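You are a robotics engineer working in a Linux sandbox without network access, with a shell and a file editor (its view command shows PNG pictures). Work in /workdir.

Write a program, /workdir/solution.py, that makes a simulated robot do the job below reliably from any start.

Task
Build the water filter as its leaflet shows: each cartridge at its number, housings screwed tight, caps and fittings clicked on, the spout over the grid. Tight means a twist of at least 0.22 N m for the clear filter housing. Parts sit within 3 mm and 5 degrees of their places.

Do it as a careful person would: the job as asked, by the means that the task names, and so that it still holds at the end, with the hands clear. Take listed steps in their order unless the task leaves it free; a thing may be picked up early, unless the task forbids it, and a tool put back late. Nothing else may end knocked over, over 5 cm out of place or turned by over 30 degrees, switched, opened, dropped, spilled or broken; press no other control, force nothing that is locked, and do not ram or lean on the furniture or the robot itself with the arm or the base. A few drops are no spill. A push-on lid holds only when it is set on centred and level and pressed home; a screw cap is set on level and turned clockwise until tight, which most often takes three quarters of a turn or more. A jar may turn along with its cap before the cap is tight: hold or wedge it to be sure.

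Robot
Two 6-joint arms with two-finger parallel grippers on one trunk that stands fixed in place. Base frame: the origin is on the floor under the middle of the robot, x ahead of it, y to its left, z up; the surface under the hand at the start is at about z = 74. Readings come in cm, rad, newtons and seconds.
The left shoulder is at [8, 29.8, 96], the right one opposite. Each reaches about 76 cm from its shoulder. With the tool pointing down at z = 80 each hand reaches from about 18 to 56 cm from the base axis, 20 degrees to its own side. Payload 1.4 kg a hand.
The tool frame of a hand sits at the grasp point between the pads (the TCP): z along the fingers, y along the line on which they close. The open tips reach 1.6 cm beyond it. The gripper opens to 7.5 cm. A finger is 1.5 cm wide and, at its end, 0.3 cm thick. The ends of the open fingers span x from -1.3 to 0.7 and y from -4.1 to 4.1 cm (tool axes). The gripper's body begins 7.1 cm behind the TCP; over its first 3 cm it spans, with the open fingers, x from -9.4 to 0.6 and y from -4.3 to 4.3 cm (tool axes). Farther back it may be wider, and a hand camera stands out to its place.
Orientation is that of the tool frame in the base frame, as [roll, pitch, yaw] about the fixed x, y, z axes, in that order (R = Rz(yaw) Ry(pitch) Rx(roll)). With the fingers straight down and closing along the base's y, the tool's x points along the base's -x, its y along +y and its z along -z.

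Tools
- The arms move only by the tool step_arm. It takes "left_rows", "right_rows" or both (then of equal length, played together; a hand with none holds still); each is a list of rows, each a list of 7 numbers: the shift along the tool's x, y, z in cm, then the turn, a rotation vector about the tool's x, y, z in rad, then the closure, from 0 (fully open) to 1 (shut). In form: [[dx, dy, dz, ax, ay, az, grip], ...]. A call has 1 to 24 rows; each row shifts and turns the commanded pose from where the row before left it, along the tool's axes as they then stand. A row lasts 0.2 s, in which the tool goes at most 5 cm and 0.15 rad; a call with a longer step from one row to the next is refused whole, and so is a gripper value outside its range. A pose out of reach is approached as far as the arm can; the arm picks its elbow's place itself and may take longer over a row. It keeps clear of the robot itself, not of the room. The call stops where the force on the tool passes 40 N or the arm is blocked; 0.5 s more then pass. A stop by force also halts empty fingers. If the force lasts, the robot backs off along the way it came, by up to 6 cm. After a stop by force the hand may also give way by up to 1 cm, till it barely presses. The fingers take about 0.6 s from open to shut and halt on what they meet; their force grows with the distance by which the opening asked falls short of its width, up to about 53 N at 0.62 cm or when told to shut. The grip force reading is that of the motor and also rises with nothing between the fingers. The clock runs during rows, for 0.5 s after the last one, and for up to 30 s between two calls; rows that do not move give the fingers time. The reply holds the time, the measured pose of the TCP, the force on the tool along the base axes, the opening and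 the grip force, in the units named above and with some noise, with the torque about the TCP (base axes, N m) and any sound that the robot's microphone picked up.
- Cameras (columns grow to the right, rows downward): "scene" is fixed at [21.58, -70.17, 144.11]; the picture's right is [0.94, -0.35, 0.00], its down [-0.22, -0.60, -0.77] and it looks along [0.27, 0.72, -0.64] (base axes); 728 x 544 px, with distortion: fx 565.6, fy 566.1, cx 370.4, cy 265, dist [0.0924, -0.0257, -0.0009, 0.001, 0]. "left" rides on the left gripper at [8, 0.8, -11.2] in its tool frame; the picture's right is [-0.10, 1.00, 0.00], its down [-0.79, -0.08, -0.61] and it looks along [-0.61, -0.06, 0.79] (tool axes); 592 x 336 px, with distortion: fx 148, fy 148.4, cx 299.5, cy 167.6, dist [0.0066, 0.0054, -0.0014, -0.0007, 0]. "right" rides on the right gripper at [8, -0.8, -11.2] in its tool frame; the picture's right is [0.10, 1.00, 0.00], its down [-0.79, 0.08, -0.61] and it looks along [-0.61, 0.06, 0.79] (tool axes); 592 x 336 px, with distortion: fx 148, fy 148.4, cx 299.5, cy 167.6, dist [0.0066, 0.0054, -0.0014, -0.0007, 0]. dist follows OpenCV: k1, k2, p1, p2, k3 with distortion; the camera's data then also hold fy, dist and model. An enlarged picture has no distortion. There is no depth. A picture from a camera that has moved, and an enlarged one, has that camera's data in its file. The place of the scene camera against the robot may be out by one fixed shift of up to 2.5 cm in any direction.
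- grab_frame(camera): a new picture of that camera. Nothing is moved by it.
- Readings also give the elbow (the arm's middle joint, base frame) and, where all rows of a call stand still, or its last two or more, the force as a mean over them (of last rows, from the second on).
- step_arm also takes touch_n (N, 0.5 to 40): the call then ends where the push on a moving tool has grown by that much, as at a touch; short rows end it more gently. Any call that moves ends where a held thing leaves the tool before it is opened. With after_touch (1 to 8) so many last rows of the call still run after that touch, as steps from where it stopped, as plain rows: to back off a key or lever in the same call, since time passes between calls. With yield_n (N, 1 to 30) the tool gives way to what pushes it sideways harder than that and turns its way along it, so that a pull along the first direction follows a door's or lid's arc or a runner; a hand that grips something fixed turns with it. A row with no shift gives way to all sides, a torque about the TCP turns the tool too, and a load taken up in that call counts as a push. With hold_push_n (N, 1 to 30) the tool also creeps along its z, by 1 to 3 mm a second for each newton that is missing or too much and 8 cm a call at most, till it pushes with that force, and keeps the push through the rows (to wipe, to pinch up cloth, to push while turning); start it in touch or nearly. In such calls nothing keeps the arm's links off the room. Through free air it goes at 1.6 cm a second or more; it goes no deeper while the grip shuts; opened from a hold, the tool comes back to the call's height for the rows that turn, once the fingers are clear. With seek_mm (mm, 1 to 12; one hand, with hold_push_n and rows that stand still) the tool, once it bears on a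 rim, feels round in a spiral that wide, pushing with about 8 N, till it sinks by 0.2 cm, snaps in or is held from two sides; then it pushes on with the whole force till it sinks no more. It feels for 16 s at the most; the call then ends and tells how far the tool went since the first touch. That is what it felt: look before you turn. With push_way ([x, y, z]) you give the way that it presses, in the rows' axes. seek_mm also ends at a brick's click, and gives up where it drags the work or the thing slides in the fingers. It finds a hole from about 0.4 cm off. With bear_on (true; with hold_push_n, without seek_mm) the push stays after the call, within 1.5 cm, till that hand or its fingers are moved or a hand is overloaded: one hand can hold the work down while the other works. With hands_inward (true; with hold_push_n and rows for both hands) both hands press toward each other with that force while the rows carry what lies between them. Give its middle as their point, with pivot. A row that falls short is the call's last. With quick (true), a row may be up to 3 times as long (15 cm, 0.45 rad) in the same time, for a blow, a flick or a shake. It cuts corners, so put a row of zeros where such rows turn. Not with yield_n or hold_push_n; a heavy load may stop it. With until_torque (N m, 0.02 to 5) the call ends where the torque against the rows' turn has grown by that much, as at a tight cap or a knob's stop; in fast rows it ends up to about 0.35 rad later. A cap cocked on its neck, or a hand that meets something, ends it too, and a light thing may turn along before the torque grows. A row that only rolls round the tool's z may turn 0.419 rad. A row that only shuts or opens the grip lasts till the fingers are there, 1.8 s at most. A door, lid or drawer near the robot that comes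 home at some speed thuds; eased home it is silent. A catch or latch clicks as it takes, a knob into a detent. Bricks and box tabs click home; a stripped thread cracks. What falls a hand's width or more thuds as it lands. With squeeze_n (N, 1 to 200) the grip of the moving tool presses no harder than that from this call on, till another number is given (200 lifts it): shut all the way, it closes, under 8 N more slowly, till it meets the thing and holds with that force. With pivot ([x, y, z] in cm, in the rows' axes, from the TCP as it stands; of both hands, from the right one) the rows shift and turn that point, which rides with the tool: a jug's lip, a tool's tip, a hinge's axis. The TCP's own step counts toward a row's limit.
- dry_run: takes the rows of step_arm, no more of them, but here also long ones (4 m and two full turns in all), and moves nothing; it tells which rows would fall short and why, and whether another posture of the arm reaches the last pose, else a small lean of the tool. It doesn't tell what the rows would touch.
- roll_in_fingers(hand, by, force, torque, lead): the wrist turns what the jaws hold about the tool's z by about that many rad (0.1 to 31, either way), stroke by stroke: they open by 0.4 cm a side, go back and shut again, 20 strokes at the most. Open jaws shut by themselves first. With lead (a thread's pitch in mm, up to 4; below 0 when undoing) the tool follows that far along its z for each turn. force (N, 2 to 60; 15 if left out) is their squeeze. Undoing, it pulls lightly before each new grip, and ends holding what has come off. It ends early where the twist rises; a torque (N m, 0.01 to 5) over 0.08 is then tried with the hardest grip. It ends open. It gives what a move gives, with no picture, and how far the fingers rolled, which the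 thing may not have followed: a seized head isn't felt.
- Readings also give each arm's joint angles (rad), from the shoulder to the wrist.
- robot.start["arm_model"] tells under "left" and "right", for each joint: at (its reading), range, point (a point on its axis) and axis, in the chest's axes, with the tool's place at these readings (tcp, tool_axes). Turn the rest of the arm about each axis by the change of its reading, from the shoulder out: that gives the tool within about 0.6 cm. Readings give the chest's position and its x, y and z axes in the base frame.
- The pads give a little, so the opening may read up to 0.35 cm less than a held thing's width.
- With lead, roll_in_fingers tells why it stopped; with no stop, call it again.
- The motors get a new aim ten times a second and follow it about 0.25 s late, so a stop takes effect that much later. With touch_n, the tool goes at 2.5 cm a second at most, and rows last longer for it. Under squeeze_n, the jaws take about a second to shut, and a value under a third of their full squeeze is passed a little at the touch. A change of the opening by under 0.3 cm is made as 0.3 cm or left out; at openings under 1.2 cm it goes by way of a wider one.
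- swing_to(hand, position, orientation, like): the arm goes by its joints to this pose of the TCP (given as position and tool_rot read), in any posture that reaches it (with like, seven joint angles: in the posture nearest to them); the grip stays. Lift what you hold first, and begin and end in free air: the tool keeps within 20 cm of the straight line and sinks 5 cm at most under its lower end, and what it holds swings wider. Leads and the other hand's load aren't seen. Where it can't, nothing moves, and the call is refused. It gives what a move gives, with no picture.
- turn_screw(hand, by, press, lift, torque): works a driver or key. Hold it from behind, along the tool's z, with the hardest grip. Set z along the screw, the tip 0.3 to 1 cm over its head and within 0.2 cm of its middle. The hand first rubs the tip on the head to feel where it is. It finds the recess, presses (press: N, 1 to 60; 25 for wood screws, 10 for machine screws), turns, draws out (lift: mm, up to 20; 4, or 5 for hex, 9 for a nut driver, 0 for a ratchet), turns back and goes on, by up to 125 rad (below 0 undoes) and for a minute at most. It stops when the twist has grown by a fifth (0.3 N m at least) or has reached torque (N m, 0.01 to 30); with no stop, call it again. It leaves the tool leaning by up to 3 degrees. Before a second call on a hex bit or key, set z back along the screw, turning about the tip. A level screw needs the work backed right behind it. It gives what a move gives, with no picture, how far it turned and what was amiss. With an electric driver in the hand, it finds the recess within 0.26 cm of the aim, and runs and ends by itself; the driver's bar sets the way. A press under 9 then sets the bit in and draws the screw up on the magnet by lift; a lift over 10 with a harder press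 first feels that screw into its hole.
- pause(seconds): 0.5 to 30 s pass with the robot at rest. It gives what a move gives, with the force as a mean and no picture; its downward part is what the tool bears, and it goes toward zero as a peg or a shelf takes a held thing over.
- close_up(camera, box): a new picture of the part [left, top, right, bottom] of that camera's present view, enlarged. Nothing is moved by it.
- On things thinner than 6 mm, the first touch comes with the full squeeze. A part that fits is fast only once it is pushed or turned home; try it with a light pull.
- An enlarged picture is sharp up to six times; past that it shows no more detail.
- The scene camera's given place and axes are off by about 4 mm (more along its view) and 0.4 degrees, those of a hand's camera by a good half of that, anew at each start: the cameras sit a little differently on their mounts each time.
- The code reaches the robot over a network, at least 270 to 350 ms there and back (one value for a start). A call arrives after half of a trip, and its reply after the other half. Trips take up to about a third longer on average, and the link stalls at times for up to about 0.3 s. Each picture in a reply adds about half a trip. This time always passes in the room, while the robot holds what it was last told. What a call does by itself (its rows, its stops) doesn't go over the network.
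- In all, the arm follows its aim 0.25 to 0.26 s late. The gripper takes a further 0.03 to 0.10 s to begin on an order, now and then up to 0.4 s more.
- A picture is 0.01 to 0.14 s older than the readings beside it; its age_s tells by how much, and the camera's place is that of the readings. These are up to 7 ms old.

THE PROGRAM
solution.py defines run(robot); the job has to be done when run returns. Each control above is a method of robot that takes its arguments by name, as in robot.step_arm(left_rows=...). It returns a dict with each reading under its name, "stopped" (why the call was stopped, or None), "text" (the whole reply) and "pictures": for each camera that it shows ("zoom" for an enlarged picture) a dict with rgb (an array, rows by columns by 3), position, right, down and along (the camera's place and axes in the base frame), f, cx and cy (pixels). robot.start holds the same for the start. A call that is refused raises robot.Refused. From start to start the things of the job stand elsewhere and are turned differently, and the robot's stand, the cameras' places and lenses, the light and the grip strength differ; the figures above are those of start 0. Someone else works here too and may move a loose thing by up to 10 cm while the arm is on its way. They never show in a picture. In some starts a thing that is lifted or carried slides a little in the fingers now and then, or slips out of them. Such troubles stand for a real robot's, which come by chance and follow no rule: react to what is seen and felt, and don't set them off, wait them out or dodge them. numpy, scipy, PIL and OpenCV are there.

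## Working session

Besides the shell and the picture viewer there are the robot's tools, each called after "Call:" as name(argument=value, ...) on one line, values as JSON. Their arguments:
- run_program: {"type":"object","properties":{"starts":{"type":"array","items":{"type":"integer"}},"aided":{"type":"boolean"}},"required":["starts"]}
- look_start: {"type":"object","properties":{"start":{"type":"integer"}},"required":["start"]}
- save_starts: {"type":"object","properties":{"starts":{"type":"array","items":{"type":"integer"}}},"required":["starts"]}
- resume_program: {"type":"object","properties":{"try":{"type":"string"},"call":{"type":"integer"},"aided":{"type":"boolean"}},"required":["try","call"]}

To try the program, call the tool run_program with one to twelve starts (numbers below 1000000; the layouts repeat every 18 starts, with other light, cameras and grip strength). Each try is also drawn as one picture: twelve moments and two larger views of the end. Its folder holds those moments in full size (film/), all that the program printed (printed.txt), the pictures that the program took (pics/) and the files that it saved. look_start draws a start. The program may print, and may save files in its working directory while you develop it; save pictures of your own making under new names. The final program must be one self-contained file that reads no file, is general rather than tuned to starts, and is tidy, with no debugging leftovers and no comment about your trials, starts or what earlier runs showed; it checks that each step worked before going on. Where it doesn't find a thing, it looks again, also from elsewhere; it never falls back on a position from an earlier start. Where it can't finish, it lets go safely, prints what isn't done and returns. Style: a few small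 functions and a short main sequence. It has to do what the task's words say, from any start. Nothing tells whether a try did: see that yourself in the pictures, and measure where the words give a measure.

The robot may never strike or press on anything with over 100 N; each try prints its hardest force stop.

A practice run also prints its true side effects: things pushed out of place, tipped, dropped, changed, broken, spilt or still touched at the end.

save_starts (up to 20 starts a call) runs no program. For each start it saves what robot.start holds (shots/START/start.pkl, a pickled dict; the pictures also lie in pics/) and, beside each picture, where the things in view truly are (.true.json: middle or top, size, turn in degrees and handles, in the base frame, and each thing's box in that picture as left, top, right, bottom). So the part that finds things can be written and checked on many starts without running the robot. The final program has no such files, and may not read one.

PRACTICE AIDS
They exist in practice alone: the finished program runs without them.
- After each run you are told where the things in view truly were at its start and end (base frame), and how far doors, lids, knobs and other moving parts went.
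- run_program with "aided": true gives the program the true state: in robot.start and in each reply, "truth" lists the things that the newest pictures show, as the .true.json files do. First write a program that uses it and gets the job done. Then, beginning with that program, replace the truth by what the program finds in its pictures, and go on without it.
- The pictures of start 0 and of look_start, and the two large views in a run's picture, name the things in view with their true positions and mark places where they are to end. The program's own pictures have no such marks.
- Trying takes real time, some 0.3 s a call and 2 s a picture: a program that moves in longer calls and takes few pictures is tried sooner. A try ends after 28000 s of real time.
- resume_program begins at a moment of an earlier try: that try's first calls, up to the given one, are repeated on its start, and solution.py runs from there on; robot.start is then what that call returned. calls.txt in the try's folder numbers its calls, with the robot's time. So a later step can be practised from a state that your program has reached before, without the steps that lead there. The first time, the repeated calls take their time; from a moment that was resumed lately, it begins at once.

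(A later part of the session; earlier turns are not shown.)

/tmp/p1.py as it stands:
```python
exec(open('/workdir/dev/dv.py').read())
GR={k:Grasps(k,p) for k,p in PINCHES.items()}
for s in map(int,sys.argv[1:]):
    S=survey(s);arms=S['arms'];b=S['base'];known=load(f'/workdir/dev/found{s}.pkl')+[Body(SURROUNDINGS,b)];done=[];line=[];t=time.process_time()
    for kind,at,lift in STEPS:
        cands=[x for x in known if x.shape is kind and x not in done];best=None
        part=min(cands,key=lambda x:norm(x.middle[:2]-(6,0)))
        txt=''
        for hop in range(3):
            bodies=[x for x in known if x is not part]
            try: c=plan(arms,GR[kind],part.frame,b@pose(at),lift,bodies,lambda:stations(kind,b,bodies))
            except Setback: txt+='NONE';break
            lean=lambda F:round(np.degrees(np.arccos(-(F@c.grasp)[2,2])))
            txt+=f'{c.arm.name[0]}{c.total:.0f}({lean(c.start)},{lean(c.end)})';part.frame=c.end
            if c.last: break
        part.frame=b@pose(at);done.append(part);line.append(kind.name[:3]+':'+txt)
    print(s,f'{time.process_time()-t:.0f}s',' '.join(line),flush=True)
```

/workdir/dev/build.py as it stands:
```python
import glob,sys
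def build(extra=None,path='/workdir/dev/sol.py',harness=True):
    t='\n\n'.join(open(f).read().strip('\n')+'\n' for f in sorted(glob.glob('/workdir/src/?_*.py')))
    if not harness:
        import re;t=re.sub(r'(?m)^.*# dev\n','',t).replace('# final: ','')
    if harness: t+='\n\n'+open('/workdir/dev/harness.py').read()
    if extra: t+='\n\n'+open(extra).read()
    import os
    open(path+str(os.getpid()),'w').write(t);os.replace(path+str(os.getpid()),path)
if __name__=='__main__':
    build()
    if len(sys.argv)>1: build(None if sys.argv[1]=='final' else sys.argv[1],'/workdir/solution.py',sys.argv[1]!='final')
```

```bash
cd /workdir && cat src/j_*.py src/k_*.py src/l_*.py; cat dev/harness.py dev/dv.py dev/show.py dev/p1.py
```

```text
# ---------------------------------------------------------------- knowing where things are

class Part(Body):
    """A loose thing; sure tells whether it has been seen from close by where it is now."""
    sure = False


class Bench:
    """The arms and cameras, the base with all that is built onto it, and the loose things."""

    def __init__(self, robot):
        self.arms, self.scene = [Arm(robot, 'left'), Arm(robot, 'right')], SceneCamera(robot)
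        self.arm, self.base, self.loose, self.stock = self.arms[0], None, [], list(STOCK)

    def set_up(self):
        """Calibrates the arms and the scene camera on the base, and finds all loose things."""
        self.base = Body(BASE, calibrate(self.arms))
        seen = find_base(self.scene, SCENE_VIEW)
        if seen is not None:
            self.scene.camera = self.base.frame @ inv(seen) @ self.scene.camera
        self.take_stock()

    def bodies(self, without=None):
        return [self.base, *(part for part in self.loose if part is not without)]

    def obstacles(self, without=None):
        return [*self.bodies(without), Body(SURROUNDINGS, self.base.frame)]

    def use(self, arm):
        """Makes this the working arm; the other one gets out of its way."""
        if arm is not self.arm:
            self.move(self.arm.parked)
        self.arm = arm

    def move(self, tool, speed=1.):
        travel(self.arm, tool, self.obstacles(self.arm.part), speed)

    def take_stock(self, ghosts=()):
        """Finds all loose things in pictures of the whole table; ghosts are things that were not really there."""
        views = []
        for arm in sorted(self.arms, key=lambda arm: arm is not self.arm):
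            self.use(arm)
            for x, y in ((6, -6), (-14, -6), (-14, 12), (8, 14), (10, 30), (-2, 40), (-16, 32)):
                self.move(arm.overlook(*self.base.frame[:2, 3] + (x, y * arm.side) + RANDOM.uniform(-2, 2, 2)))
                views.append(arm.picture(TABLE_VIEW))
        self.loose = []
        for kind in self.stock:
            known = [*self.bodies(), *(ghost for ghost in ghosts if ghost.shape is kind)]
            fit = find(kind, views, known, self.base.frame[:2, 3] + (1, 3), np.array((27, 47)))
            self.loose.append(Part(kind, fit.frame))
            say('  stock', kind.name, self.loose[-1].middle.round(), 'up', fit.frame[2, 2], fit.support, fit.overlap)  # dev

    def track_base(self):
        """Notices when the base has been moved."""
        seen = find_base(self.scene, SCENE_VIEW, self.base.shape)
        if seen is not None and abs(seen[2, 3] - self.base.frame[2, 3]) < 2:
            self.base.frame = level(seen, TABLE + BASE_HEIGHT)

    def attach(self, part, seat):
        """Makes a finished part a piece of the base's shape."""
        local = seat if len(part.shape.twins) > 2 else level(inv(self.base.frame) @ part.frame, seat[2, 3])
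        self.base.shape = Shape(*self.base.shape.solids, *(solid.moved(local) for solid in part.shape.solids))
        self.loose.remove(part)
        self.stock.remove(part.shape)


def inspect(bench, part):
    """Finds a part near where it was last seen, from two close views; tells whether it is there."""
    bench.use(min(bench.arms, key=lambda arm: abs(part.middle[1] - 30 * arm.side) - 8 * (arm is bench.arm)))
    views = []
    for tool in viewpoints(bench.arm, part.middle, bench.obstacles(part), 2):
        bench.move(tool)
        views.append(bench.arm.zoom(apply(part.frame, part.shape.skin), 2.5))
    fit = find(part.shape, views, bench.bodies(part), part.middle[:2], part.shape.radius + 2.5)
    trace('inspect', fit, views, part.shape, part.frame)  # dev
    part.sure = fit.support > .3 and fit.overlap > .25
    part.frame = fit.frame if part.sure else part.frame
    return part.sure


def refine(views, part, about, shift, turn):
    """Corrects a part's pose, which may be off by about this shift, and this turn about a frame."""
    spread = doubt(inv(part.frame) @ about, shift, turn)
    fits = [locate(views, part.shape, part.frame, spread)]
    if fits[0].support < .65:
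        fits.append(locate(views, part.shape, part.frame, 3 * spread))
    fit = max(fits, key=lambda fit: fit.support * fit.found)
    trace('part', fit, views, part.shape, part.frame)  # dev
    part.sure = fit.support > .35
    if not part.sure:
        raise Setback('it is not seen where it should be')
    part.frame = fit.frame


def glance(bench, part):
    """Corrects the pose of a part that is in or near the hand, by that hand's camera."""
    arm = bench.arm
    arm.update_part()
    view = arm.zoom(apply(part.frame, part.shape.skin), 1.5, bench.bodies(part))
    if arm.part:
        refine([view], part, arm.tool, .15, .06)
    else:
        refine([view], part, pose(part.middle), .35, (part.shape.wobble, part.shape.wobble, .04))
    arm.update_load()


def sight(bench, camera, part):
    """A view of a part near the base, and the pose in which it shows the base; None where it shows no base."""
    base, foot = bench.base, part.frame[:3, 3]
    blockers = bench.bodies(part)[1:]
    if camera is not bench.arm:
        blockers += [body for arm in bench.arms if arm is not camera for body in (*arm.hand(), *arm.limbs())]
    around = block(9, 9, -np.clip(foot[2] - base.frame[2, 3], 0, 5), 0, foot)
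    view = camera.zoom(np.vstack([apply(part.frame, part.shape.skin), around]), 0, blockers)
    for shift in (.35, 1.2):
        spread = doubt(inv(base.frame) @ pose(foot), shift, (.002, .002, shift / 20))
        fit = locate([view.among([part])], base.shape, base.frame, spread)
        trace(f'base by {camera.name}', fit, [view], base.shape, base.frame)  # dev
        if fit.support > .45 and fit.found > 30:
            return view.among([Body(base.shape, fit.frame)]), fit.frame
    return None, None


def observe(bench, part):
    """Corrects the poses of the base and of a part near it, by the hand's camera and a second one."""
    arm, base = bench.arm, bench.base
    arm.update_part()
    view, seen = sight(bench, arm, part)
    if view is None:
        raise Setback('the base is not seen where it should be')
    if not arm.part:
        part.frame = level(seen, seen[2, 3]) @ inv(base.frame) @ part.frame
    base.frame, views = level(seen, seen[2, 3]), [view]
    for camera in (bench.scene, *(other for other in bench.arms if other is not arm)):
        with suppress(Setback):
            view, other = sight(bench, camera, part)
            if view and len(view.outline(part.shape, part.frame)[0]) >= 15:
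                view.camera = seen @ inv(other) @ view.camera
                views.append(view)
                break
    refine(views, part, arm.tool if arm.part else part.frame, .15, .04)
    arm.update_load()


def misfit(bench, part, step):
    """How far a part is from its seat: sideways, in the height of its foot, and by what angle."""
    twists = log(inv(bench.base.frame @ step.seat @ step.kind.twins) @ part.frame)
    twist = twists[abs(twists[:, 5]).argmin()]
    lean = norm(twist[3:5])
    return norm(twist[:2]), abs(twist[2]) + lean * step.kind.high[0], max(lean, abs(twist[5]) * (len(twists) < 3))


def is_seated(bench, part, step):
    """Whether a part is down on its seat, though maybe not yet fast."""
    return np.less(misfit(bench, part, step), (.35, step.proud + .05, .35)).all()


def is_home(bench, part, step):
    say('  misfit', np.array(misfit(bench, part, step)) * (10, 10, 57.3))  # dev
    return np.less(misfit(bench, part, step), (.25, .22, .07)).all()
# ---------------------------------------------------------------- handling

def approach(bench, part, hold):
    """Brings the open fingers round a part."""
    arm = hold.arm
    bench.use(arm)
    arm.grip(hold.width + SLACK)
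    bench.move(backed(part.frame @ hold.grasp))
    glance(bench, part)
    for _ in range(3):
        arm.line(part.frame @ hold.grasp, touch_n=18)
        if arm.miss(part.frame @ hold.grasp) < .22:
            break
    say('   at', log(inv(part.frame @ hold.grasp) @ arm.tool)[:3] * 10, (arm.reply['stopped'] or '')[:70])  # dev
    if arm.miss(part.frame @ hold.grasp) > .7:
        raise Setback('the fingers did not get round it')


def grasp(arm, part, width, squeeze=200):
    arm.grip(0, min(squeeze, 30) if part.shape is RING else squeeze)
    say('   grasp', arm.opening, width)  # dev
    if not max(width - .45, width / 2) < arm.opening < width + .4:
        part.sure = False
        raise Setback('the fingers did not close on it')
    arm.part, arm.width, arm.origin = part, width, arm.tool
    arm.update_load()


def let_go(arm):
    """Opens the fingers and backs them off."""
    arm.update_part()
    wanted = min(arm.opening + SLACK, FULL_OPENING)
    arm.part = None
    arm.grip(wanted)
    if arm.opening < wanted - .4:
        arm.line(raised(arm.tool, 1.5), .3, touch_n=12)
        arm.grip(wanted)
    arm.line(backed(arm.tool), touch_n=18)


def put_down(bench, tool):
    """Sets the load down with the tool at about this pose."""
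    arm, part = bench.arm, bench.arm.part
    bench.move(raised(tool, 2.5), .8)
    arm.line(raised(tool, -.5), .3, touch_n=9)
    let_go(arm)
    part.sure = False


def best_turn(bench, frame, lift, inertia):
    """The turn of the load at this pose that is easiest for the arm."""
    arm = bench.arm
    frames = frame @ arm.part.shape.twins
    tools = frames @ inv(arm.load)
    costs = tool_costs(arm, tools, arm.width - .4, bench.obstacles(arm.part), lift)
    return frames[cheapest(costs + inertia * norm(arm.solve(tools) - arm.joints, axis=1))]


def line_up(bench, place, height):
    """Brings the load upright and centred to a height over a place on the base."""
    arm, part = bench.arm, bench.arm.part
    for attempt, rise in enumerate((2, 0) * 4):
        goal = best_turn(bench, bench.base.frame @ place, height + 2, 2 if attempt else .2)
        tool = raised(goal, height + rise) @ inv(arm.load)
        if arm.miss(raised(tool, (arm.tool - tool)[2, 3])) > 1.5:
            bench.move(tool, .8)
        elif arm.line(tool, .35, touch_n=16):
            raise Setback('it has met something')
        local = inv(bench.base.frame) @ goal
        observe(bench, part)
        off = log(inv(raised(bench.base.frame @ local, height)) @ part.frame)
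        say('   off', rise, off[:3] * 10, np.degrees(off[3:]).round(1), 'c', arm.robot.n)  # dev
        askew = max(norm(off[3:5]) / 2, abs(off[5]) * (len(part.shape.twins) < 3))
        if rise == 0 and max(norm(off[:2]) / .3, abs(off[2]) / .3, askew / .022) < 1 + attempt / 8:
            return arm.centre((bench.base.frame @ local)[:3, 3])
    raise Setback('it can\'t be lined up')


def set_on(bench, place, step):
    """Lines the load up over a place on the base and lowers it; tells whether it got down there."""
    arm, part = bench.arm, bench.arm.part
    for height in step.heights:
        line_up(bench, place, height)
    if step.kind is RING:
        return True
    arm.update_part()
    arm.line(raised(arm.tool, (bench.base.frame @ place - part.frame)[2, 3] - .3), .3, touch_n=10)
    for feel in (False, True):
        if feel:
            arm.seek()
        observe(bench, part)
        off = log(inv(bench.base.frame @ place) @ part.frame)
        say('   down', off[:3] * 10, np.degrees(off[3:]).round(1), arm.reply[arm.name + '_ft_force'], 'c', arm.robot.n)  # dev
        if off[2] < step.proud - step.drop:
            return True
    arm.line(raised(arm.tool, step.heights[-1] + 1))
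    return False


def carry(bench, part, step, whim):
    """Takes a part to its seat, where it ends held; or to a station, from where it can be taken better."""
    obstacles, place = bench.obstacles(part), raised(step.seat, step.drop)
    hold, station = plan_carry(bench.arms, part, bench.base.frame @ place, step.heights[0] + 2, obstacles,
                               lambda: stations(part.shape, bench.base.frame, obstacles), whim)
    approach(bench, part, hold)
    grasp(hold.arm, part, hold.width)
    if hold.arm.line(raised(hold.arm.tool, 3), touch_n=18):
        raise Setback('it did not come free')
    glance(bench, part)
    if station is not None and (abs(inv(bench.base.frame) @ station)[:2, 3] > (8.6, 13)).any():
        return put_down(bench, best_turn(bench, station, 3, .2) @ inv(hold.arm.load))
    place = place if station is None else inv(bench.base.frame) @ station
    if not any(set_on(bench, place, step) for _ in range(3)):
        raise Setback('it does not go in')
    if station is not None:
        let_go(hold.arm)
        observe(bench, part)


def click(bench, part, step):
    """Turns a part on its seat the right way and presses it home."""
    if not bench.arm.part:
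        hold = plan_hold(bench.arms, part, bench.obstacles(part))
        approach(bench, part, hold)
        grasp(hold.arm, part, hold.width)
        observe(bench, part)
    arm = bench.arm
    askew = log(inv(bench.base.frame @ step.seat) @ part.frame)[5]
    if len(part.shape.twins) == 1 and abs(askew) > .025:
        arm.line(part.frame @ spin('z', -askew) @ inv(arm.load), .3, touch_n=15)
    if arm.push(30) < 20:
        raise Setback('it was not pressed home')


def screw(bench, part):
    """Screws a housing on, stroke by stroke, until it bears well over the twist asked for."""
    if bench.arm.part:
        let_go(bench.arm)
        observe(bench, part)
    part.frame = level(part.frame, part.frame[2, 3])
    hold, angle = plan_stroke(bench.arms, part, bench.obstacles(part))
    arm, turns = hold.arm, spin('z', np.linspace(0, -angle, 13)) @ hold.grasp
    say('  stroke', arm.name, np.degrees(angle), 'lean', np.degrees(np.arccos(-hold.grasp[2, 2])), hold.grasp[2, 3])  # dev
    approach(bench, part, hold)
    for _ in range(int(24 / angle) + 2):
        grasp(arm, part, hold.width, 25)
        stopped = arm.follow(arm.solve(part.frame @ turns[1:]), .7, until_torque=.3, **arm.bearing(5))
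        torque = arm.twist(part.frame, .09) if stopped else 0
        say('   turned', (stopped or '')[:80], torque, arm.reply[arm.name + '_ft_force'], 'c', arm.robot.n)  # dev
        if torque > .4:
            return
        arm.part, reached = None, np.argmin([arm.miss(tool) for tool in part.frame @ turns])
        arm.grip(hold.width + SLACK)
        arm.follow(arm.solve(part.frame @ turns[reached::-1]))
        glance(bench, part)
        part.frame = level(part.frame, part.frame[2, 3])
        if arm.miss(part.frame @ hold.grasp) > .3:
            arm.line(part.frame @ hold.grasp, touch_n=18)
    raise Setback('it does not get tight')
# ---------------------------------------------------------------- the sequence

def choose_part(bench, step, attempt):
    """The loose part to use for a step, seen from close by."""
    seat, ghosts = (bench.base.frame @ step.seat)[:3, 3], []
    for _ in range(4):
        parts = sorted((part for part in bench.loose if part.shape is step.kind), key=lambda p: norm(p.frame[:3, 3] - seat))
        part = parts[0 if norm(parts[0].frame[:3, 3] - seat) < 6 else attempt % len(parts)]
        if part.sure or inspect(bench, part):
            return part
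        bench.take_stock(ghosts)
        ghosts.append(part)
    raise Setback('it is not found')


def fit_part(bench, part, step, attempt):
    """Brings a part to its seat, makes it fast and checks it."""
    for _ in range(5):
        if bench.arm.part or (step.fastening and is_seated(bench, part, step)):
            break
        if not (part.sure or inspect(bench, part)):
            raise Setback('it is not where it was left')
        carry(bench, part, step, attempt / 2)
    else:
        raise Setback('it does not get to its seat')
    if step.fastening == 'click':
        click(bench, part, step)
    if step.fastening == 'screw':
        screw(bench, part)
    let_go(bench.arm)
    part.frame = raised(part.frame, (bench.base.frame @ step.seat - part.frame)[2, 3])
    observe(bench, part)
    if not is_home(bench, part, step):
        raise Setback('it does not sit right')


def recover(bench, step):
    """Gets the hand empty and clear after a setback."""
    arm, part = bench.arm, bench.arm.part
    arm.update_part()
    if part and arm.opening < max(arm.width - .6, arm.width / 2):
        arm.part, part.sure = None, False
    if arm.part and not is_seated(bench, part, step):
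        with suppress(Setback):
            put_down(bench, arm.origin)
    with suppress(Setback):
        let_go(arm)
    with suppress(Setback):
        bench.move(arm.parked)
        bench.track_base()


def do_step(bench, step):
    """Does a step, trying again after setbacks; tells whether it is done."""
    for attempt in range(7):
        say('==', STEPS.index(step), step.kind.name, attempt, 'c', bench.arm.robot.n, 't', bench.arm.robot.t); checkpoint(bench, step, attempt)  # dev
        try:
            part = choose_part(bench, step, attempt)
            fit_part(bench, part, step, attempt)
            bench.attach(part, step.seat)
            return True
        except (Setback, bench.arm.robot.Refused) as trouble:
            print(f'{step.kind.name}: {trouble}')
            say('!! SETBACK', trouble, 'c', bench.arm.robot.n)  # dev
            recover(bench, step)
    return False


def run(robot):
    robot = Logged(robot)  # dev
    bench, left = Bench(robot), list(STEPS)
    try:
        bench.set_up() if not resumed(bench, left) else 0  # dev
        # final: bench.set_up()
        while left and do_step(bench, left[0]):
            left.pop(0)
        bench.move(bench.arm.parked)
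    except (Setback, robot.Refused) as trouble:
        print(trouble)
    print('Not done: ' + ', '.join(step.kind.name for step in left) if left else 'The water filter is built.')
import pickle,time,sys
np.set_printoptions(precision=3,suppress=True,linewidth=200)
class Logged:
    def __init__(s,robot,first=0): s._r=robot;s.start=robot.start;s.Refused=robot.Refused;s.n=first;s.log=[];s.t=robot.start.get('time_s',0)
    def __getattr__(s,name):
        f=getattr(s._r,name)
        def call(**k):
            s.n+=1;r=f(**k);s.t=r.get('time_s',s.t)
            s.log.append((s.n,name,k,{a:b for a,b in r.items() if a not in('pictures','truth')}));s.last=r;note_call(s.n,name,k,r);s.truth=r.get('truth') or getattr(s,'__dict__').get('truth')
            return r
        return call
def note_call(n,name,k,r):
    if name=='close_up': return
    h='left' if 'left_rows' in k else 'right';rows=k.get(h+'_rows',[])
    s=[l for l in r['text'].split('\n') if not l.startswith(('left_','right_','chest','time_s','left joints','right joints'))]
    with open('calls.log','a') as f: f.write(f"{n} {r.get('time_s')} {name} {h} rows {len(rows)} {({a:b for a,b in k.items() if 'rows' not in a and a!='push_way'})} p {r.get(h+'_position')} F {r.get(h+'_ft_force')} w {r.get(h+'_gripper_width')} {r.get('stopped')} | {' '.join(s)}\n")
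def _named():
    return {id(v):k for k,v in globals().items() if k.isupper() and type(v).__name__ in('Shape','Kind') and k!='_'}|{id(v):f'CARTRIDGES[{i}]' for i,v in enumerate(CARTRIDGES)}
def save(path,obj):
    names=_named()
    class P(pickle.Pickler):
        def persistent_id(s,o):
            if isinstance(o,Logged): return 'robot'
            if isinstance(o,type) and o.__name__ in globals() and globals()[o.__name__] is o: return o.__name__
            return names.get(id(o))
    with open(path,'wb') as f: P(f).dump(obj)
def load(path,robot=None):
    class U(pickle.Unpickler):
        def persistent_load(s,k): return robot if k=='robot' else eval(k)
    with open(path,'rb') as f: return U(f).load()
KEEP=False;RESUME=None;STOP=99;SHOTS=[];LOG=[]
def say(*a):
    t=' '.join(str(np.round(x,2)) if isinstance(x,(float,np.ndarray,np.floating)) else str(x) for x in a);LOG.append(t)
    with open('trace.txt','a') as f: f.write(t+'\n')
def shot(view,items,label=''):
    im=view.rgb.copy()
    for shape,frame in items:
        P,n=view.outline(shape,frame)
        for u in view.pixels(frame,P): cv2.circle(im,tuple(int(a) for a in np.round(u*16)),14,(255,0,255),-1,cv2.LINE_AA,4)
    cv2.putText(im,f'{len(SHOTS)} {label}',(4,18),0,.6,(255,255,0),2);cv2.imwrite(f'shot{len(SHOTS):03d}.jpg',im[...,::-1]);SHOTS.append(label)
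def trace(tag,*a):
    if a and isinstance(a[0],Fit):
        fit,views,shape,guess=a;m=apply(guess,[shape.middle])[0];d=apply(fit.frame,[shape.middle])[0]-m
        say(f'  {tag} #{len(SHOTS)} {getattr(shape,"name","")} sup {fit.support:.2f} n {fit.found:.0f}',*([f'ov {fit.overlap:.2f}'] if hasattr(fit,'overlap') else []),'d',np.round(d*10,1),'mm tilt',np.degrees(np.arccos(np.clip(fit.frame[:3,2]@guess[:3,2],-1,1))).round(1))
        if KEEP:
            vs=[]
            for v in views:
                w=View.__new__(View);w.__dict__={k:x for k,x in v.__dict__.items() if k not in('smooth','tints')};vs.append(w)
            save(f'fit{len(SHOTS):03d}.pkl',(tag,vs,shape,guess,fit.frame))
        for v in views: shot(v,[(shape,fit.frame)],tag)
    else: say(' ',tag,*a)
def state(arm,goal=None):
    r=arm.reply;n=arm.name;s=[l for l in r['text'].split('\n') if not l.startswith(('left_','right_','chest','time_s','left joints','right joints','right_','left_'))]
    T=arm.tool@(arm.load.frame if arm.load else np.eye(4));d=[] if goal is None else ['off',np.round((T-goal)[:3,3]*10,1),np.degrees(T[:2,2]).round(1)]
    say('   c',arm.robot.n,'t',r['time_s'],*d,'F',r[n+'_ft_force'],'Tz',r[n+'_ft_torque'][2],'w',arm.opening,r[n+'_finger_force'],'|',*s)
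def truth_of(robot,part):
    T=[x for x in robot.__dict__.get('truth') or [] if all(w in x['name'] for w in part.shape.name.split())]
    if not T: return None
    x=min(T,key=lambda x:norm(x['centre']-part.middle));return x['centre'],x['tilt'],x['yaw']
def checkpoint(bench,step,attempt):
    bench.base.shape.__dict__.pop('grid',None) if bench.base.shape is not BASE else 0
    save(f'state{bench.arm.robot.n}.pkl',(bench,bench.arm.robot.n,STEPS.index(step)))
    if STEPS.index(step)>=STOP: raise SystemExit
def resumed(bench,left):
    if not RESUME: return False
    robot=bench.arm.robot;old,robot.n,i=load('/workdir/runs/'+RESUME,robot);bench.__dict__.update(old.__dict__);del left[:i];return True
import os;os.environ["OMP_NUM_THREADS"]=os.environ["OPENBLAS_NUM_THREADS"]="1"
import sys,pickle,json,time;sys.path.insert(0,'/workdir/dev')
import build as _b;_b.build()
from sol import *
from sheet import sheet
np.set_printoptions(precision=3,suppress=True,linewidth=200)
def campose(p):
    T=np.eye(4);u,_,v=np.linalg.svd(np.array([p['right'],p['down'],p['along']]).T);T[:3,:3]=u@v;T[:3,3]=p['position'];return T
def toolof(r,hand):
    T=np.eye(4);T[:3,:3]=Rotation.from_euler('xyz',r[hand+'_tool_rot']).as_matrix();T[:3,3]=r[hand+'_position'];return T
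def draw(view,items,z=1,im=None,col=(255,0,255)):
    im=cv2.resize(view.rgb,None,fx=z,fy=z,interpolation=cv2.INTER_CUBIC) if im is None else im
    for shape,frame in items:
        P,n=view.outline(shape,frame)
        for u in (view.pixels(frame,P)+.5)*z-.5: cv2.circle(im,tuple(int(a) for a in np.round(u*16)),11,col,-1,cv2.LINE_AA,4)
    return im
def truth(s):
    out={}
    for c in('scene','left','right'):
        t=json.load(open(f'/workdir/shots/{s%18}/pics/000_{c}.true.json'));t=t if isinstance(t,list) else t.get('things',t)
        for x in t: out[tuple(x['centre'])]=x
    return list(out.values())
def rundir(s): return f'/workdir/runs/{"009" if s in (0,1,2,4,5,6,7,8) else "010"}_start{s}'
def survey(s): return load(rundir(s)+'/survey.pkl')
def ortho(views,x0,x1,y0,y1,z,k=10,how='near'):
    X,Y=np.meshgrid(np.arange(x1,x0,-1/k),np.arange(y1,y0,-1/k),indexing='ij');P=np.dstack([X,Y,X*0+z]);best=np.full(X.shape,-1.);im=np.zeros(X.shape+(3,),np.uint8)
    for v in views:
        at=v.pixels(np.eye(4),P);ok=((at>0)&(at<v.size-1)).all(-1);w=np.where(ok,unit(v.camera[:3,3]-P)[...,2],-2)
        c=sample(v.rgb,at);m=w>best;im[m]=c[m];best[m]=w[m]
    return im
import sys,cv2,glob
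sys.path.insert(0,'/workdir/dev');from sheet import sheet
d=sorted(glob.glob(f'/workdir/runs/{sys.argv[1]}*'))[-1] if sys.argv[1]!='last' else sorted(glob.glob('/workdir/runs/*'))[-1]
ids=[]
for a in sys.argv[2].split(','): ids+=list(range(int(a.split('-')[0]),int(a.split('-')[-1])+1))
w=int(sys.argv[3]) if len(sys.argv)>3 else 400
ims=[cv2.imread(f'{d}/shot{i:03d}.jpg') for i in ids];sheet([i[...,::-1] for i in ims if i is not None],cols=min(len(ims),1600//w),size=(w,int(w*.568)))
exec(open('/workdir/dev/dv.py').read())
import sol
def quiet(*a): LOG.append(' '.join(str(np.round(x,0).astype(int)) if isinstance(x,(float,np.floating)) else str(x) for x in a))
sol.say=quiet
ONLY=os.environ.get('ONLY','')
for s in map(int,sys.argv[1:]):
    S=survey(s);bench=Bench.__new__(Bench);bench.arms=S['arms'];b=S['base'];bench.base=Body(BASE,b);bench.stock=list(STOCK)
    bench.loose=[Part(x.shape,x.frame) for x in load(f'/workdir/dev/found{s}.pkl')[1:]];line=[];t=time.process_time()
    for step in STEPS:
        kind=step.kind;seat=b@step.seat
        part=min([x for x in bench.loose if x.shape is kind],key=lambda x:norm(x.frame[:3,3]-seat[:3,3]));txt=''
        if ONLY in kind.name:
          for hop in range(5):
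            ob=bench.obstacles(part)
            try: h,st=plan_carry(bench.arms,part,raised(seat,step.drop),step.heights[0]+2,ob,lambda:stations(kind,b,ob),0)
            except Setback: txt+='NONE';break
            w=LOG[-1].split();txt+=f'{w[1][0]}{w[2]}({w[-2]},{w[-1]})'
            if st is None: break
            part.frame=st;txt+='^' if st[2,3]>77 else ''
          part.frame=seat
          if kind is HOUSING:
            try: h,a=plan_stroke(bench.arms,part,bench.obstacles(part));txt+=f'/{np.degrees(a):.0f}'
            except Setback: txt+='/NONE'
          line.append(kind.name[:3]+':'+txt)
        part.frame=seat;bench.attach(part,step.seat)
    print(s,f'{time.process_time()-t:.0f}s',' '.join(line),flush=True)
```

```bash
cd /workdir && echo "KEEP=True" > dev/xk.py && cd dev && python build.py xk.py && python -m pyflakes /workdir/solution.py 2>/dev/null | head; df -h /workdir | tail -1
```

```text
/dev/vda        252G  3.5G   78G   5% /
```

Call:
run_program(starts=[17,0,2,5])

```text
start 17: the program crashed; ended at 534 s after 260 calls; force stops 0; side effects: cartridge cap is still touched; picture: runs/026_start17/film.png
truly, at the start (base frame, cm): red seal ring middle [51.3, -27.7, 76.0], turned -84.0 degrees; white filter cartridge middle [30.6, 12.8, 79.1], turned 62.0 degrees; red seal ring middle [52.3, -36.0, 76.0], turned -84.0 degrees; black filter cartridge middle [47.6, 29.2, 79.1], turned -127.0 degrees; red seal ring middle [53.2, -44.4, 76.0], turned -84.0 degrees; orange filter cartridge middle [45.0, 11.4, 79.1], turned -93.0 degrees; grey drip dish middle [24.6, -13.5, 74.8], turned -80.0 degrees; steel drip grid middle [35.1, -46.0, 75.1], turned -180.0 degrees; blue end cap middle [23.0, -2.9, 74.7], turned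 43.0 degrees; clear filter housing middle [53.2, 10.8, 79.8], turned -97.0 degrees; blue end cap middle [21.1, 10.8, 74.7], turned 50.0 degrees; clear filter housing middle [62.7, 18.9, 79.8], turned -98.0 degrees; blue end cap middle [25.9, 25.3, 74.7], turned 37.0 degrees; clear filter housing middle [44.0, 18.8, 79.8], turned -67.0 degrees; curved spout middle [34.1, -38.9, 75.8], turned -113.0 degrees; black flow knob middle [26.6, -26.0, 75.2], turned 154.0 degrees
truly, at the end (base frame, cm): red seal ring middle [47.5, 0.5, 77.6], turned -52.0 degrees; white filter cartridge middle [47.5, 0.5, 82.5], turned 60.0 degrees; red seal ring middle [47.4, -8.3, 77.6], turned 30.0 degrees; black filter cartridge middle [47.5, -8.3, 82.5], turned -176.0 degrees; red seal ring middle [47.6, -17.1, 77.6], turned -5.0 degrees; orange filter cartridge middle [47.5, -17.1, 82.5], turned -132.0 degrees; grey drip dish middle [24.6, -13.5, 74.8], turned -80.0 degrees; steel drip grid middle [35.1, -46.0, 75.1], turned -180.0 degrees; blue end cap middle [47.5, 0.5, 87.7], turned -30.0 degrees; clear filter housing middle [53.2, 10.8, 79.8], turned -97.0 degrees; blue end cap middle [21.1, 10.8, 74.7], turned 50.0 degrees; clear filter housing middle [62.7, 18.9, 79.8], turned -98.0 degrees; blue end cap middle [25.9, 25.3, 74.7], turned 37.0 degrees; clear filter housing middle [44.0, 18.8, 79.8], turned -67.0 degrees; curved spout middle [34.1, -38.9, 75.8], turned -113.0 degrees; black flow knob middle [26.6, -26.0, 75.2], turned 154.0 degrees
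Traceback (most recent call last):
  File "solution.py", line 1631, in run
    while left and do_step(bench, left[0]):
                   ~~~~~~~^^^^^^^^^^^^^^^^
  File "solution.py", line 1615, in do_step
    fit_part(bench, part, step, attempt)
    ~~~~~~~~^^^^^^^^^^^^^^^^^^^^^^^^^^^^
  File "solution.py", line 1583, in fit_part
    click(bench, part, step)
    ~~~~~^^^^^^^^^^^^^^^^^^^
  File "solution.py", line 1526, in click
    if arm.push(30) < 20:
       ~~~~~~~~^^^^
  File "solution.py", line 738, in push
    heights = (self.place(self.joints + 1e-3 * np.eye(7, 6, -1)) @ self.load.frame)[:, 2, 3]
                                                                   ^^^^^^^^^^^^^^^
AttributeError: 'numpy.ndarray' object has no attribute 'frame'. Did you mean: 'trace'?

start 0: the program ran to its end; ended at 461 s after 234 calls; force stops 0; side effects: none; picture: runs/026_start0/film.png
truly, at the start (base frame, cm): red seal ring middle [57.2, -20.2, 76.0], turned -87.0 degrees; white filter cartridge middle [43.6, 26.3, 79.1], turned 63.0 degrees; red seal ring middle [57.5, -28.6, 76.0], turned -87.0 degrees; black filter cartridge middle [47.0, 35.1, 79.1], turned 24.0 degrees; red seal ring middle [57.9, -37.0, 76.0], turned -87.0 degrees; orange filter cartridge middle [36.3, 21.2, 79.1], turned -160.0 degrees; grey drip dish middle [32.1, 7.4, 74.8], turned -131.0 degrees; steel drip grid middle [32.3, -30.7, 75.1], turned -113.0 degrees; blue end cap middle [32.1, 27.7, 74.7], turned -169.0 degrees; clear filter housing middle [55.0, 21.2, 76.9], turned 89.0 degrees; blue end cap middle [27.1, 19.1, 74.7], turned 35.0 degrees; clear filter housing middle [56.0, 30.4, 79.8], turned -76.0 degrees; blue end cap middle [40.2, 37.8, 74.7],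 turned -174.0 degrees; clear filter housing middle [56.5, 38.3, 79.8], turned -90.0 degrees; curved spout middle [49.6, -23.6, 76.1], turned -57.0 degrees; black flow knob middle [35.2, -1.8, 75.2], turned -105.0 degrees
truly, at the end (base frame, cm): red seal ring middle [52.5, 10.5, 77.6], turned -102.0 degrees; white filter cartridge middle [43.6, 26.3, 79.1], turned 63.0 degrees; red seal ring middle [52.4, 1.8, 77.6], turned -39.0 degrees; black filter cartridge middle [47.0, 35.1, 79.1], turned 24.0 degrees; red seal ring middle [57.8, -37.0, 76.0], turned -87.0 degrees; orange filter cartridge middle [36.3, 21.2, 79.1], turned -160.0 degrees; grey drip dish middle [32.1, 7.4, 74.8], turned -131.0 degrees; steel drip grid middle [32.3, -30.7, 75.1], turned -113.0 degrees; blue end cap middle [32.1, 27.7, 74.7], turned -169.0 degrees; clear filter housing middle [55.0, 21.2, 76.9], turned 89.0 degrees; blue end cap middle [27.1, 19.1, 74.7], turned 35.0 degrees; clear filter housing middle [56.0, 30.4, 79.8], turned -76.0 degrees; blue end cap middle [40.2, 37.8, 74.7], turned -174.0 degrees; clear filter housing middle [56.5, 38.3, 79.8], turned -90.0 degrees; curved spout middle [49.5, -23.7, 76.1], turned -57.0 degrees; black flow knob middle [35.2, -1.8, 75.2], turned -105.0 degrees
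ring: it does not sit right
ring: it does not sit right
ring: the fingers did not close on it
ring: there is no way to hold it
ring: there is no way to hold it
ring: there is no way to hold it
ring: there is no way to hold it
ring: there is no way to hold it
Not done: ring, ring, white cartridge, black cartridge, orange cartridge, cap, cap, cap, housing, housing, housing, dish, grid, elbow, knob, spout

start 2: the program ran to its end; ended at 560 s after 285 calls; force stops 0; side effects: none; picture: runs/026_start2/film.png
truly, at the start (base frame, cm): red seal ring middle [60.8, -13.8, 76.0], turned -89.0 degrees; white filter cartridge middle [49.6, 33.5, 79.1], turned -84.0 degrees; red seal ring middle [60.9, -22.2, 76.0], turned -89.0 degrees; black filter cartridge middle [46.6, 42.2, 79.1], turned -19.0 degrees; red seal ring middle [61.1, -30.6, 76.0], turned -89.0 degrees; orange filter cartridge middle [43.1, 24.4, 79.1], turned -99.0 degrees; grey drip dish middle [35.9, -1.0, 74.8], turned -91.0 degrees; steel drip grid middle [40.8, -29.3, 75.1], turned -83.0 degrees; blue end cap middle [35.4, 22.0, 74.7], turned 84.0 degrees; clear filter housing middle [61.5, 25.7, 79.8], turned -90.0 degrees; blue end cap middle [36.9, 35.2, 74.7], turned 114.0 degrees; clear filter housing middle [60.9, 33.5, 76.9], turned 100.0 degrees; blue end cap middle [36.6, 41.3, 74.7], turned 31.0 degrees; clear filter housing middle [64.5, 43.5, 76.9], turned -177.0 degrees; curved spout middle [47.1, -11.3, 75.9], turned -110.0 degrees; black flow knob middle [50.4, -26.9, 75.2], turned 79.0 degrees
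truly, at the end (base frame, cm): red seal ring middle [57.4, 15.5, 77.6], turned -47.0 degrees; white filter cartridge middle [49.6, 33.5, 79.1], turned -84.0 degrees; red seal ring middle [57.5, 6.7, 77.6], turned -97.0 degrees; black filter cartridge middle [46.6, 42.2, 79.1], turned -19.0 degrees; red seal ring middle [57.4, -2.1, 77.6], turned -36.0 degrees; orange filter cartridge middle [43.1, 24.4, 79.1], turned -99.0 degrees; grey drip dish middle [35.9, -1.0, 74.8], turned -91.0 degrees; steel drip grid middle [40.8, -29.3, 75.1], turned -83.0 degrees; blue end cap middle [35.4, 22.0, 74.7], turned 84.0 degrees; clear filter housing middle [61.5, 25.7, 79.8], turned -90.0 degrees; blue end cap middle [36.9, 35.2, 74.7], turned 114.0 degrees; clear filter housing middle [60.9, 33.5, 76.9], turned 100.0 degrees; blue end cap middle [36.6, 41.3, 74.7], turned 31.0 degrees; clear filter housing middle [64.5, 43.5, 76.9], turned -177.0 degrees; curved spout middle [47.1, -11.3, 75.9], turned -109.0 degrees; black flow knob middle [50.4, -26.9, 75.2], turned 79.0 degrees
ring: it does not sit right
ring: the fingers did not close on it
ring: it does not sit right
ring: the fingers did not close on it
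ring: the fingers did not close on it
ring: there is no way to hold it
ring: there is no way to hold it
ring: there is no way to hold it
ring: there is no way to hold it
Not done: ring, white cartridge, black cartridge, orange cartridge, cap, cap, cap, housing, housing, housing, dish, grid, elbow, knob, spout

start 5: the program ran to its end; ended at 434 s after 210 calls; force stops 0; side effects: none; picture: runs/026_start5/film.png
truly, at the start (base frame, cm): red seal ring middle [53.3, -19.6, 76.0], turned -90.0 degrees; white filter cartridge middle [25.5, 20.0, 79.1], turned -69.0 degrees; red seal ring middle [53.2, -28.0, 76.0], turned -90.0 degrees; black filter cartridge middle [45.2, 36.4, 79.1], turned 138.0 degrees; red seal ring middle [53.1, -36.4, 76.0], turned -90.0 degrees; orange filter cartridge middle [35.8, 20.3, 79.1], turned 120.0 degrees; grey drip dish middle [26.3, -24.5, 74.8], turned 102.0 degrees; steel drip grid middle [26.6, -36.5, 75.1], turned -156.0 degrees; blue end cap middle [24.5, 26.1, 74.7], turned -79.0 degrees; clear filter housing middle [45.6, 26.0, 79.8], turned -104.0 degrees; blue end cap middle [32.3, 26.5, 74.7], turned -61.0 degrees; clear filter housing middle [56.5, 26.1, 76.9], turned -133.0 degrees; blue end cap middle [28.2, 36.3, 74.7], turned 28.0 degrees; clear filter housing middle [56.9, 38.6, 76.9], turned -168.0 degrees; curved spout middle [37.7, -21.0, 75.7], turned -17.0 degrees; black flow knob middle [45.5, -32.8, 75.2], turned 124.0 degrees
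truly, at the end (base frame, cm): red seal ring middle [47.5, 10.6, 77.6], turned -76.0 degrees; white filter cartridge middle [25.5, 20.0, 79.1], turned -69.0 degrees; red seal ring middle [53.3, -27.9, 76.0], turned -91.0 degrees; black filter cartridge middle [45.2, 36.4, 79.1], turned 138.0 degrees; red seal ring middle [53.2, -36.3, 76.0], turned -91.0 degrees; orange filter cartridge middle [35.8, 20.3, 79.1], turned 120.0 degrees; grey drip dish middle [26.3, -24.5, 74.8], turned 102.0 degrees; steel drip grid middle [26.6, -36.5, 75.1], turned -156.0 degrees; blue end cap middle [24.5, 26.1, 74.7], turned -79.0 degrees; clear filter housing middle [45.6, 26.0, 79.8], turned -104.0 degrees; blue end cap middle [32.3, 26.5, 74.7], turned -61.0 degrees; clear filter housing middle [56.5, 26.1, 76.9], turned -133.0 degrees; blue end cap middle [28.2, 36.3, 74.7], turned 28.0 degrees; clear filter housing middle [56.9, 38.6, 76.9], turned -168.0 degrees; curved spout middle [37.7, -21.0, 75.7], turned -17.0 degrees; black flow knob middle [45.5, -32.8, 75.2], turned 124.0 degrees
ring: it does not sit right
ring: the fingers did not close on it
ring: the fingers did not close on it
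ring: the fingers did not close on it
ring: there is no way to hold it
ring: there is no way to hold it
ring: there is no way to hold it
Not done: ring, ring, ring, white cartridge, black cartridge, orange cartridge, cap, cap, cap, housing, housing, housing, dish, grid, elbow, knob, spout
```

```bash
cd /workdir/runs; sed -n 22,200p 026_start0/trace.txt | cut -c1-170 | head -90
```

```text
  stock elbow [ 39. -17.  75.] up -0.03 0.54 0.64
  stock ring [ 58. -19.  76.] up 1.0 0.74 0.64
  stock ring [ 59. -36.  76.] up 1.0 0.73 0.65
  stock ring [ 59. -28.  76.] up 1.0 0.71 0.66
== 0 ring 0 c 72 t 142.3
  inspect #4 ring sup 0.91 n 384 ov 0.61 d [ 0.2 -1.  -1.3] mm tilt 0.5
  plan right 5.9 3.17  lean 35.0 35.0
  part #6 ring sup 0.87 n 345 d [-0.5  3.2 -0.3] mm tilt 0.2
   at [-2.92 -0.72 -0.69] 
   grasp 0.5 0.5
  part #7 ring sup 0.84 n 235 d [ 2.2  0.6 -0.6] mm tilt 0.5
  base by right #8  sup 0.74 n 322 d [1.8 2.6 2.4] mm tilt 0.1
  base by scene #9  sup 0.69 n 402 d [-2.2 -3.9 -1.4] mm tilt 0.1
  part #10 ring sup 0.77 n 237 d [2.8 3.2 0.5] mm tilt 0.9
   off 2 [-1.32  0.43 22.34] [ 0.8  0.6 -2.1] c 88
  base by right #12  sup 0.66 n 191 d [-2.6 -0.1 -1.2] mm tilt 0.1
  base by scene #13  sup 0.65 n 361 d [ 0.5 -3.7 -0.2] mm tilt 0.1
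  part #14 ring sup 0.81 n 297 d [ 0.3 -0.7  0.7] mm tilt 0.2
   off 0 [ 3.24 -0.28  0.97] [ 0.1  0.1 -0.3] c 91
  base by right #16  sup 0.61 n 190 d [-0.9  0.7  1.7] mm tilt 0.1
  base by scene #17  sup 0.63 n 477 d [ 1.2 -4.3 -1.8] mm tilt 0.1
  part #18 ring sup 0.90 n 479 d [ 2.4 -2.7 10.7] mm tilt 22.9
  misfit [ 3.03 22.   21.63]
!! SETBACK it does not sit right c 102
  find base #20  sup 0.24 n 310 d [ -5.2  10.9 -13. ] mm tilt 2.2
  find base #21  sup 0.23 n 300 d [-3.3 -6.6  5.3] mm tilt 0.4
  find base #22  sup 0.22 n 293 d [ 12.9  23.1 -13.1] mm tilt 4.1
  find base #23  sup 0.26 n 348 d [19.9 29.8  8.9] mm tilt 5.6
== 0 ring 1 c 111 t 218.0
  plan left 6.29 3.88  lean 21.0 42.0
  part #24 ring sup 0.86 n 187 d [ 1.9 -1.7 -2.2] mm tilt 0.1
   at [-0.29  1.06 -0.97] 
   grasp 0.5 0.5
  part #25 ring sup 0.81 n 235 d [-1.7 -1.   1.5] mm tilt 12.4
  base by left #26  sup 0.72 n 390 d [ 2.5 -1.8 -1.8] mm tilt 0.1
  base by scene #27  sup 0.84 n 78 d [-0.4 -1.1 -1.5] mm tilt 0.0
  part #28 ring sup 0.86 n 253 d [ 1.8 -1.4  1.1] mm tilt 0.6
   off 2 [-4.8   2.34 21.69] [ 0.4 -0.   1.4] c 122
  base by left #29  sup 0.71 n 305 d [-1.3 -0.7 -1.3] mm tilt 0.2
  base by scene #30  sup 0.86 n 87 d [ 0.9 -0.4 -0.3] mm tilt 0.0
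  part #31 ring sup 0.88 n 257 d [ 0.7 -0.8  0.4] mm tilt 0.2
   off 0 [0.65 1.3  3.18] [ 0.  -0.1  0.7] c 125
  base by left #32  sup 0.67 n 242 d [-0.1 -0.5  0.7] mm tilt 0.1
  base by scene #33  sup 0.87 n 103 d [ 1.3  0.9 -1.6] mm tilt 0.0
  part #34 ring sup 0.88 n 194 d [ 0.4 -0.1  0.2] mm tilt 0.4
  misfit [0.47 0.43 0.46]
== 1 ring 0 c 135 t 259.4
  inspect #35 ring sup 0.92 n 401 ov 0.68 d [-1.9  1.3 -0.9] mm tilt 0.2
  plan right 5.63 3.19  lean 28.0 28.0
  part #37 ring sup 0.92 n 393 d [ 2.1 -0.5  0.7] mm tilt 0.1
   at [-1.68 -0.03 -1.37] 
   grasp 0.5 0.5
  part #38 ring sup 0.81 n 245 d [1.  1.3 0.8] mm tilt 3.1
  base by right #39  sup 0.76 n 446 d [0.5 1.5 1. ] mm tilt 0.1
  base by scene #40  sup 0.67 n 678 d [-0.1 -2.2 -1. ] mm tilt 0.1
  part #41 ring sup 0.66 n 446 d [0.6 0.1 0.1] mm tilt 0.5
   off 2 [-2.13 -1.77 26.48] [-0.4 -0.5 -0.3] c 152
  base by right #43  sup 0.72 n 185 d [-1.1  1.  -1.3] mm tilt 0.2
  base by scene #44  sup 0.68 n 653 d [ 0.8 -3.4  0.6] mm tilt 0.1
  part #45 ring sup 0.83 n 561 d [0.5 0.6 0.4] mm tilt 0.0
   off 0 [-2.2  -1.14  1.61] [-0.   0.7  0.4] c 155
  base by right #47  sup 0.62 n 160 d [0.8 0.6 3.2] mm tilt 0.1
  base by scene #48  sup 0.65 n 764 d [ 0.1 -3.9 -2.7] mm tilt 0.1
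  part #49 ring sup 0.85 n 361 d [-0.   0.2  6. ] mm tilt 10.2
  misfit [ 0.42 11.17  9.91]
!! SETBACK it does not sit right c 162
  find base #51  sup 0.23 n 357 d [ 38.1 -46.2  -6. ] mm tilt 4.5
  find base #52  sup 0.24 n 379 d [0.5 4.1 4. ] mm tilt 0.7
  find base #53  sup 0.23 n 362 d [17.3 -6.2 -8.5] mm tilt 6.0
  find base #54  sup 0.23 n 389 d [-2.3 -8.   7.4] mm tilt 5.6
== 1 ring 1 c 171 t 319.6
  plan left 6.58 4.25  lean 33.0 28.0
  part #55 ring sup 0.90 n 123 d [ 1.1 -2.4 -2.9] mm tilt 0.3
   at [1.05 1.91 2.77] 
   grasp 1.0 0.5
!! SETBACK the fingers did not close on it c 180
  find base #56  sup 0.22 n 335 d [-47.1  -3.9 -23. ] mm tilt 1.0
  find base #57  sup 0.29 n 417 d [-11.2 -16.2 -10.3] mm tilt 8.5
  find base #58  sup 0.27 n 419 d [14.7 28.2 -4.4] mm tilt 6.6
  find base #59  sup 0.24 n 379 d [-1.1  9.5 30. ] mm tilt 5.6
== 1 ring 2 c 189 t 359.9
  inspect #60 ring sup 0.84 n 158 ov 0.56 d [-1.6  1.1 -7.1] mm tilt 9.6
!! SETBACK there is no way to hold it c 193
  find base #62  sup 0.23 n 358 d [-62.1 -28.7  -5.4] mm tilt 2.5
  find base #63  sup 0.23 n 365 d [-30.7  -6.9 -46.8] mm tilt 2.9
  find base #64  sup 0.23 n 339 d [-46.1  -8.  -27.8] mm tilt 2.0
  find base #65  sup 0.24 n 384 d [ 6.6  9.4 24.7] mm tilt 4.9
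== 1 ring 3 c 201 t 392.0
!! SETBACK there is no way to hold it c 201
  find base #66  sup 0.23 n 380 d [24.8 -0.2 -5.1] mm tilt 4.1
```

```bash
cd /workdir/runs && head -22 026_start0/trace.txt | cut -c1-170; cd ../dev; python show.py 026_start0 0-3,14-21,45-50 400
```

```text
  find base #0  sup 0.78 n 1095 d [ 5.5 -3.5 -5.3] mm tilt 2.3
  find base #1  sup 0.75 n 1059 d [ 10.7   6.1 -18.1] mm tilt 4.6
sights 12 [48.9   2.59] 0.02
  find base #2  sup 0.50 n 676 d [-6.5 -8.1  8.3] mm tilt 0.2
  find base #3  sup 0.50 n 679 d [-6.1 -7.8  8.6] mm tilt 0.2
  stock leaflet [74. 13. 88.] up 1.0 0.5 0.62
  stock orange cartridge [36. 22. 79.] up 1.0 0.76 0.63
  stock ring rack [ 58. -27.  75.] up 1.0 0.52 0.56
  stock spout rack [ 48. -21.  75.] up 1.0 0.29 0.48
  stock cap [40. 39. 75.] up 1.0 0.81 0.71
  stock cap [32. 28. 75.] up 1.0 0.79 0.71
  stock cap [27. 20. 75.] up 1.0 0.79 0.7
  stock housing [55. 22. 77.] up -0.0 0.54 0.58
  stock housing [56. 31. 80.] up 1.0 0.51 0.46
  stock housing [56. 39. 80.] up 1.0 0.56 0.45
  stock black cartridge [47. 36. 79.] up 1.0 0.61 0.62
  stock white cartridge [44. 27. 79.] up 1.0 0.78 0.65
  stock grid [ 34. -30.  75.] up 1.0 0.74 0.57
  stock dish [33.  8. 74.] up 1.0 0.48 0.6
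  stock knob [36. -1. 75.] up 1.0 0.67 0.6
  stock spout [ 51. -23.  76.] up -0.02 0.52 0.63
  stock elbow [ 39. -17.  75.] up -0.03 0.54 0.64
```

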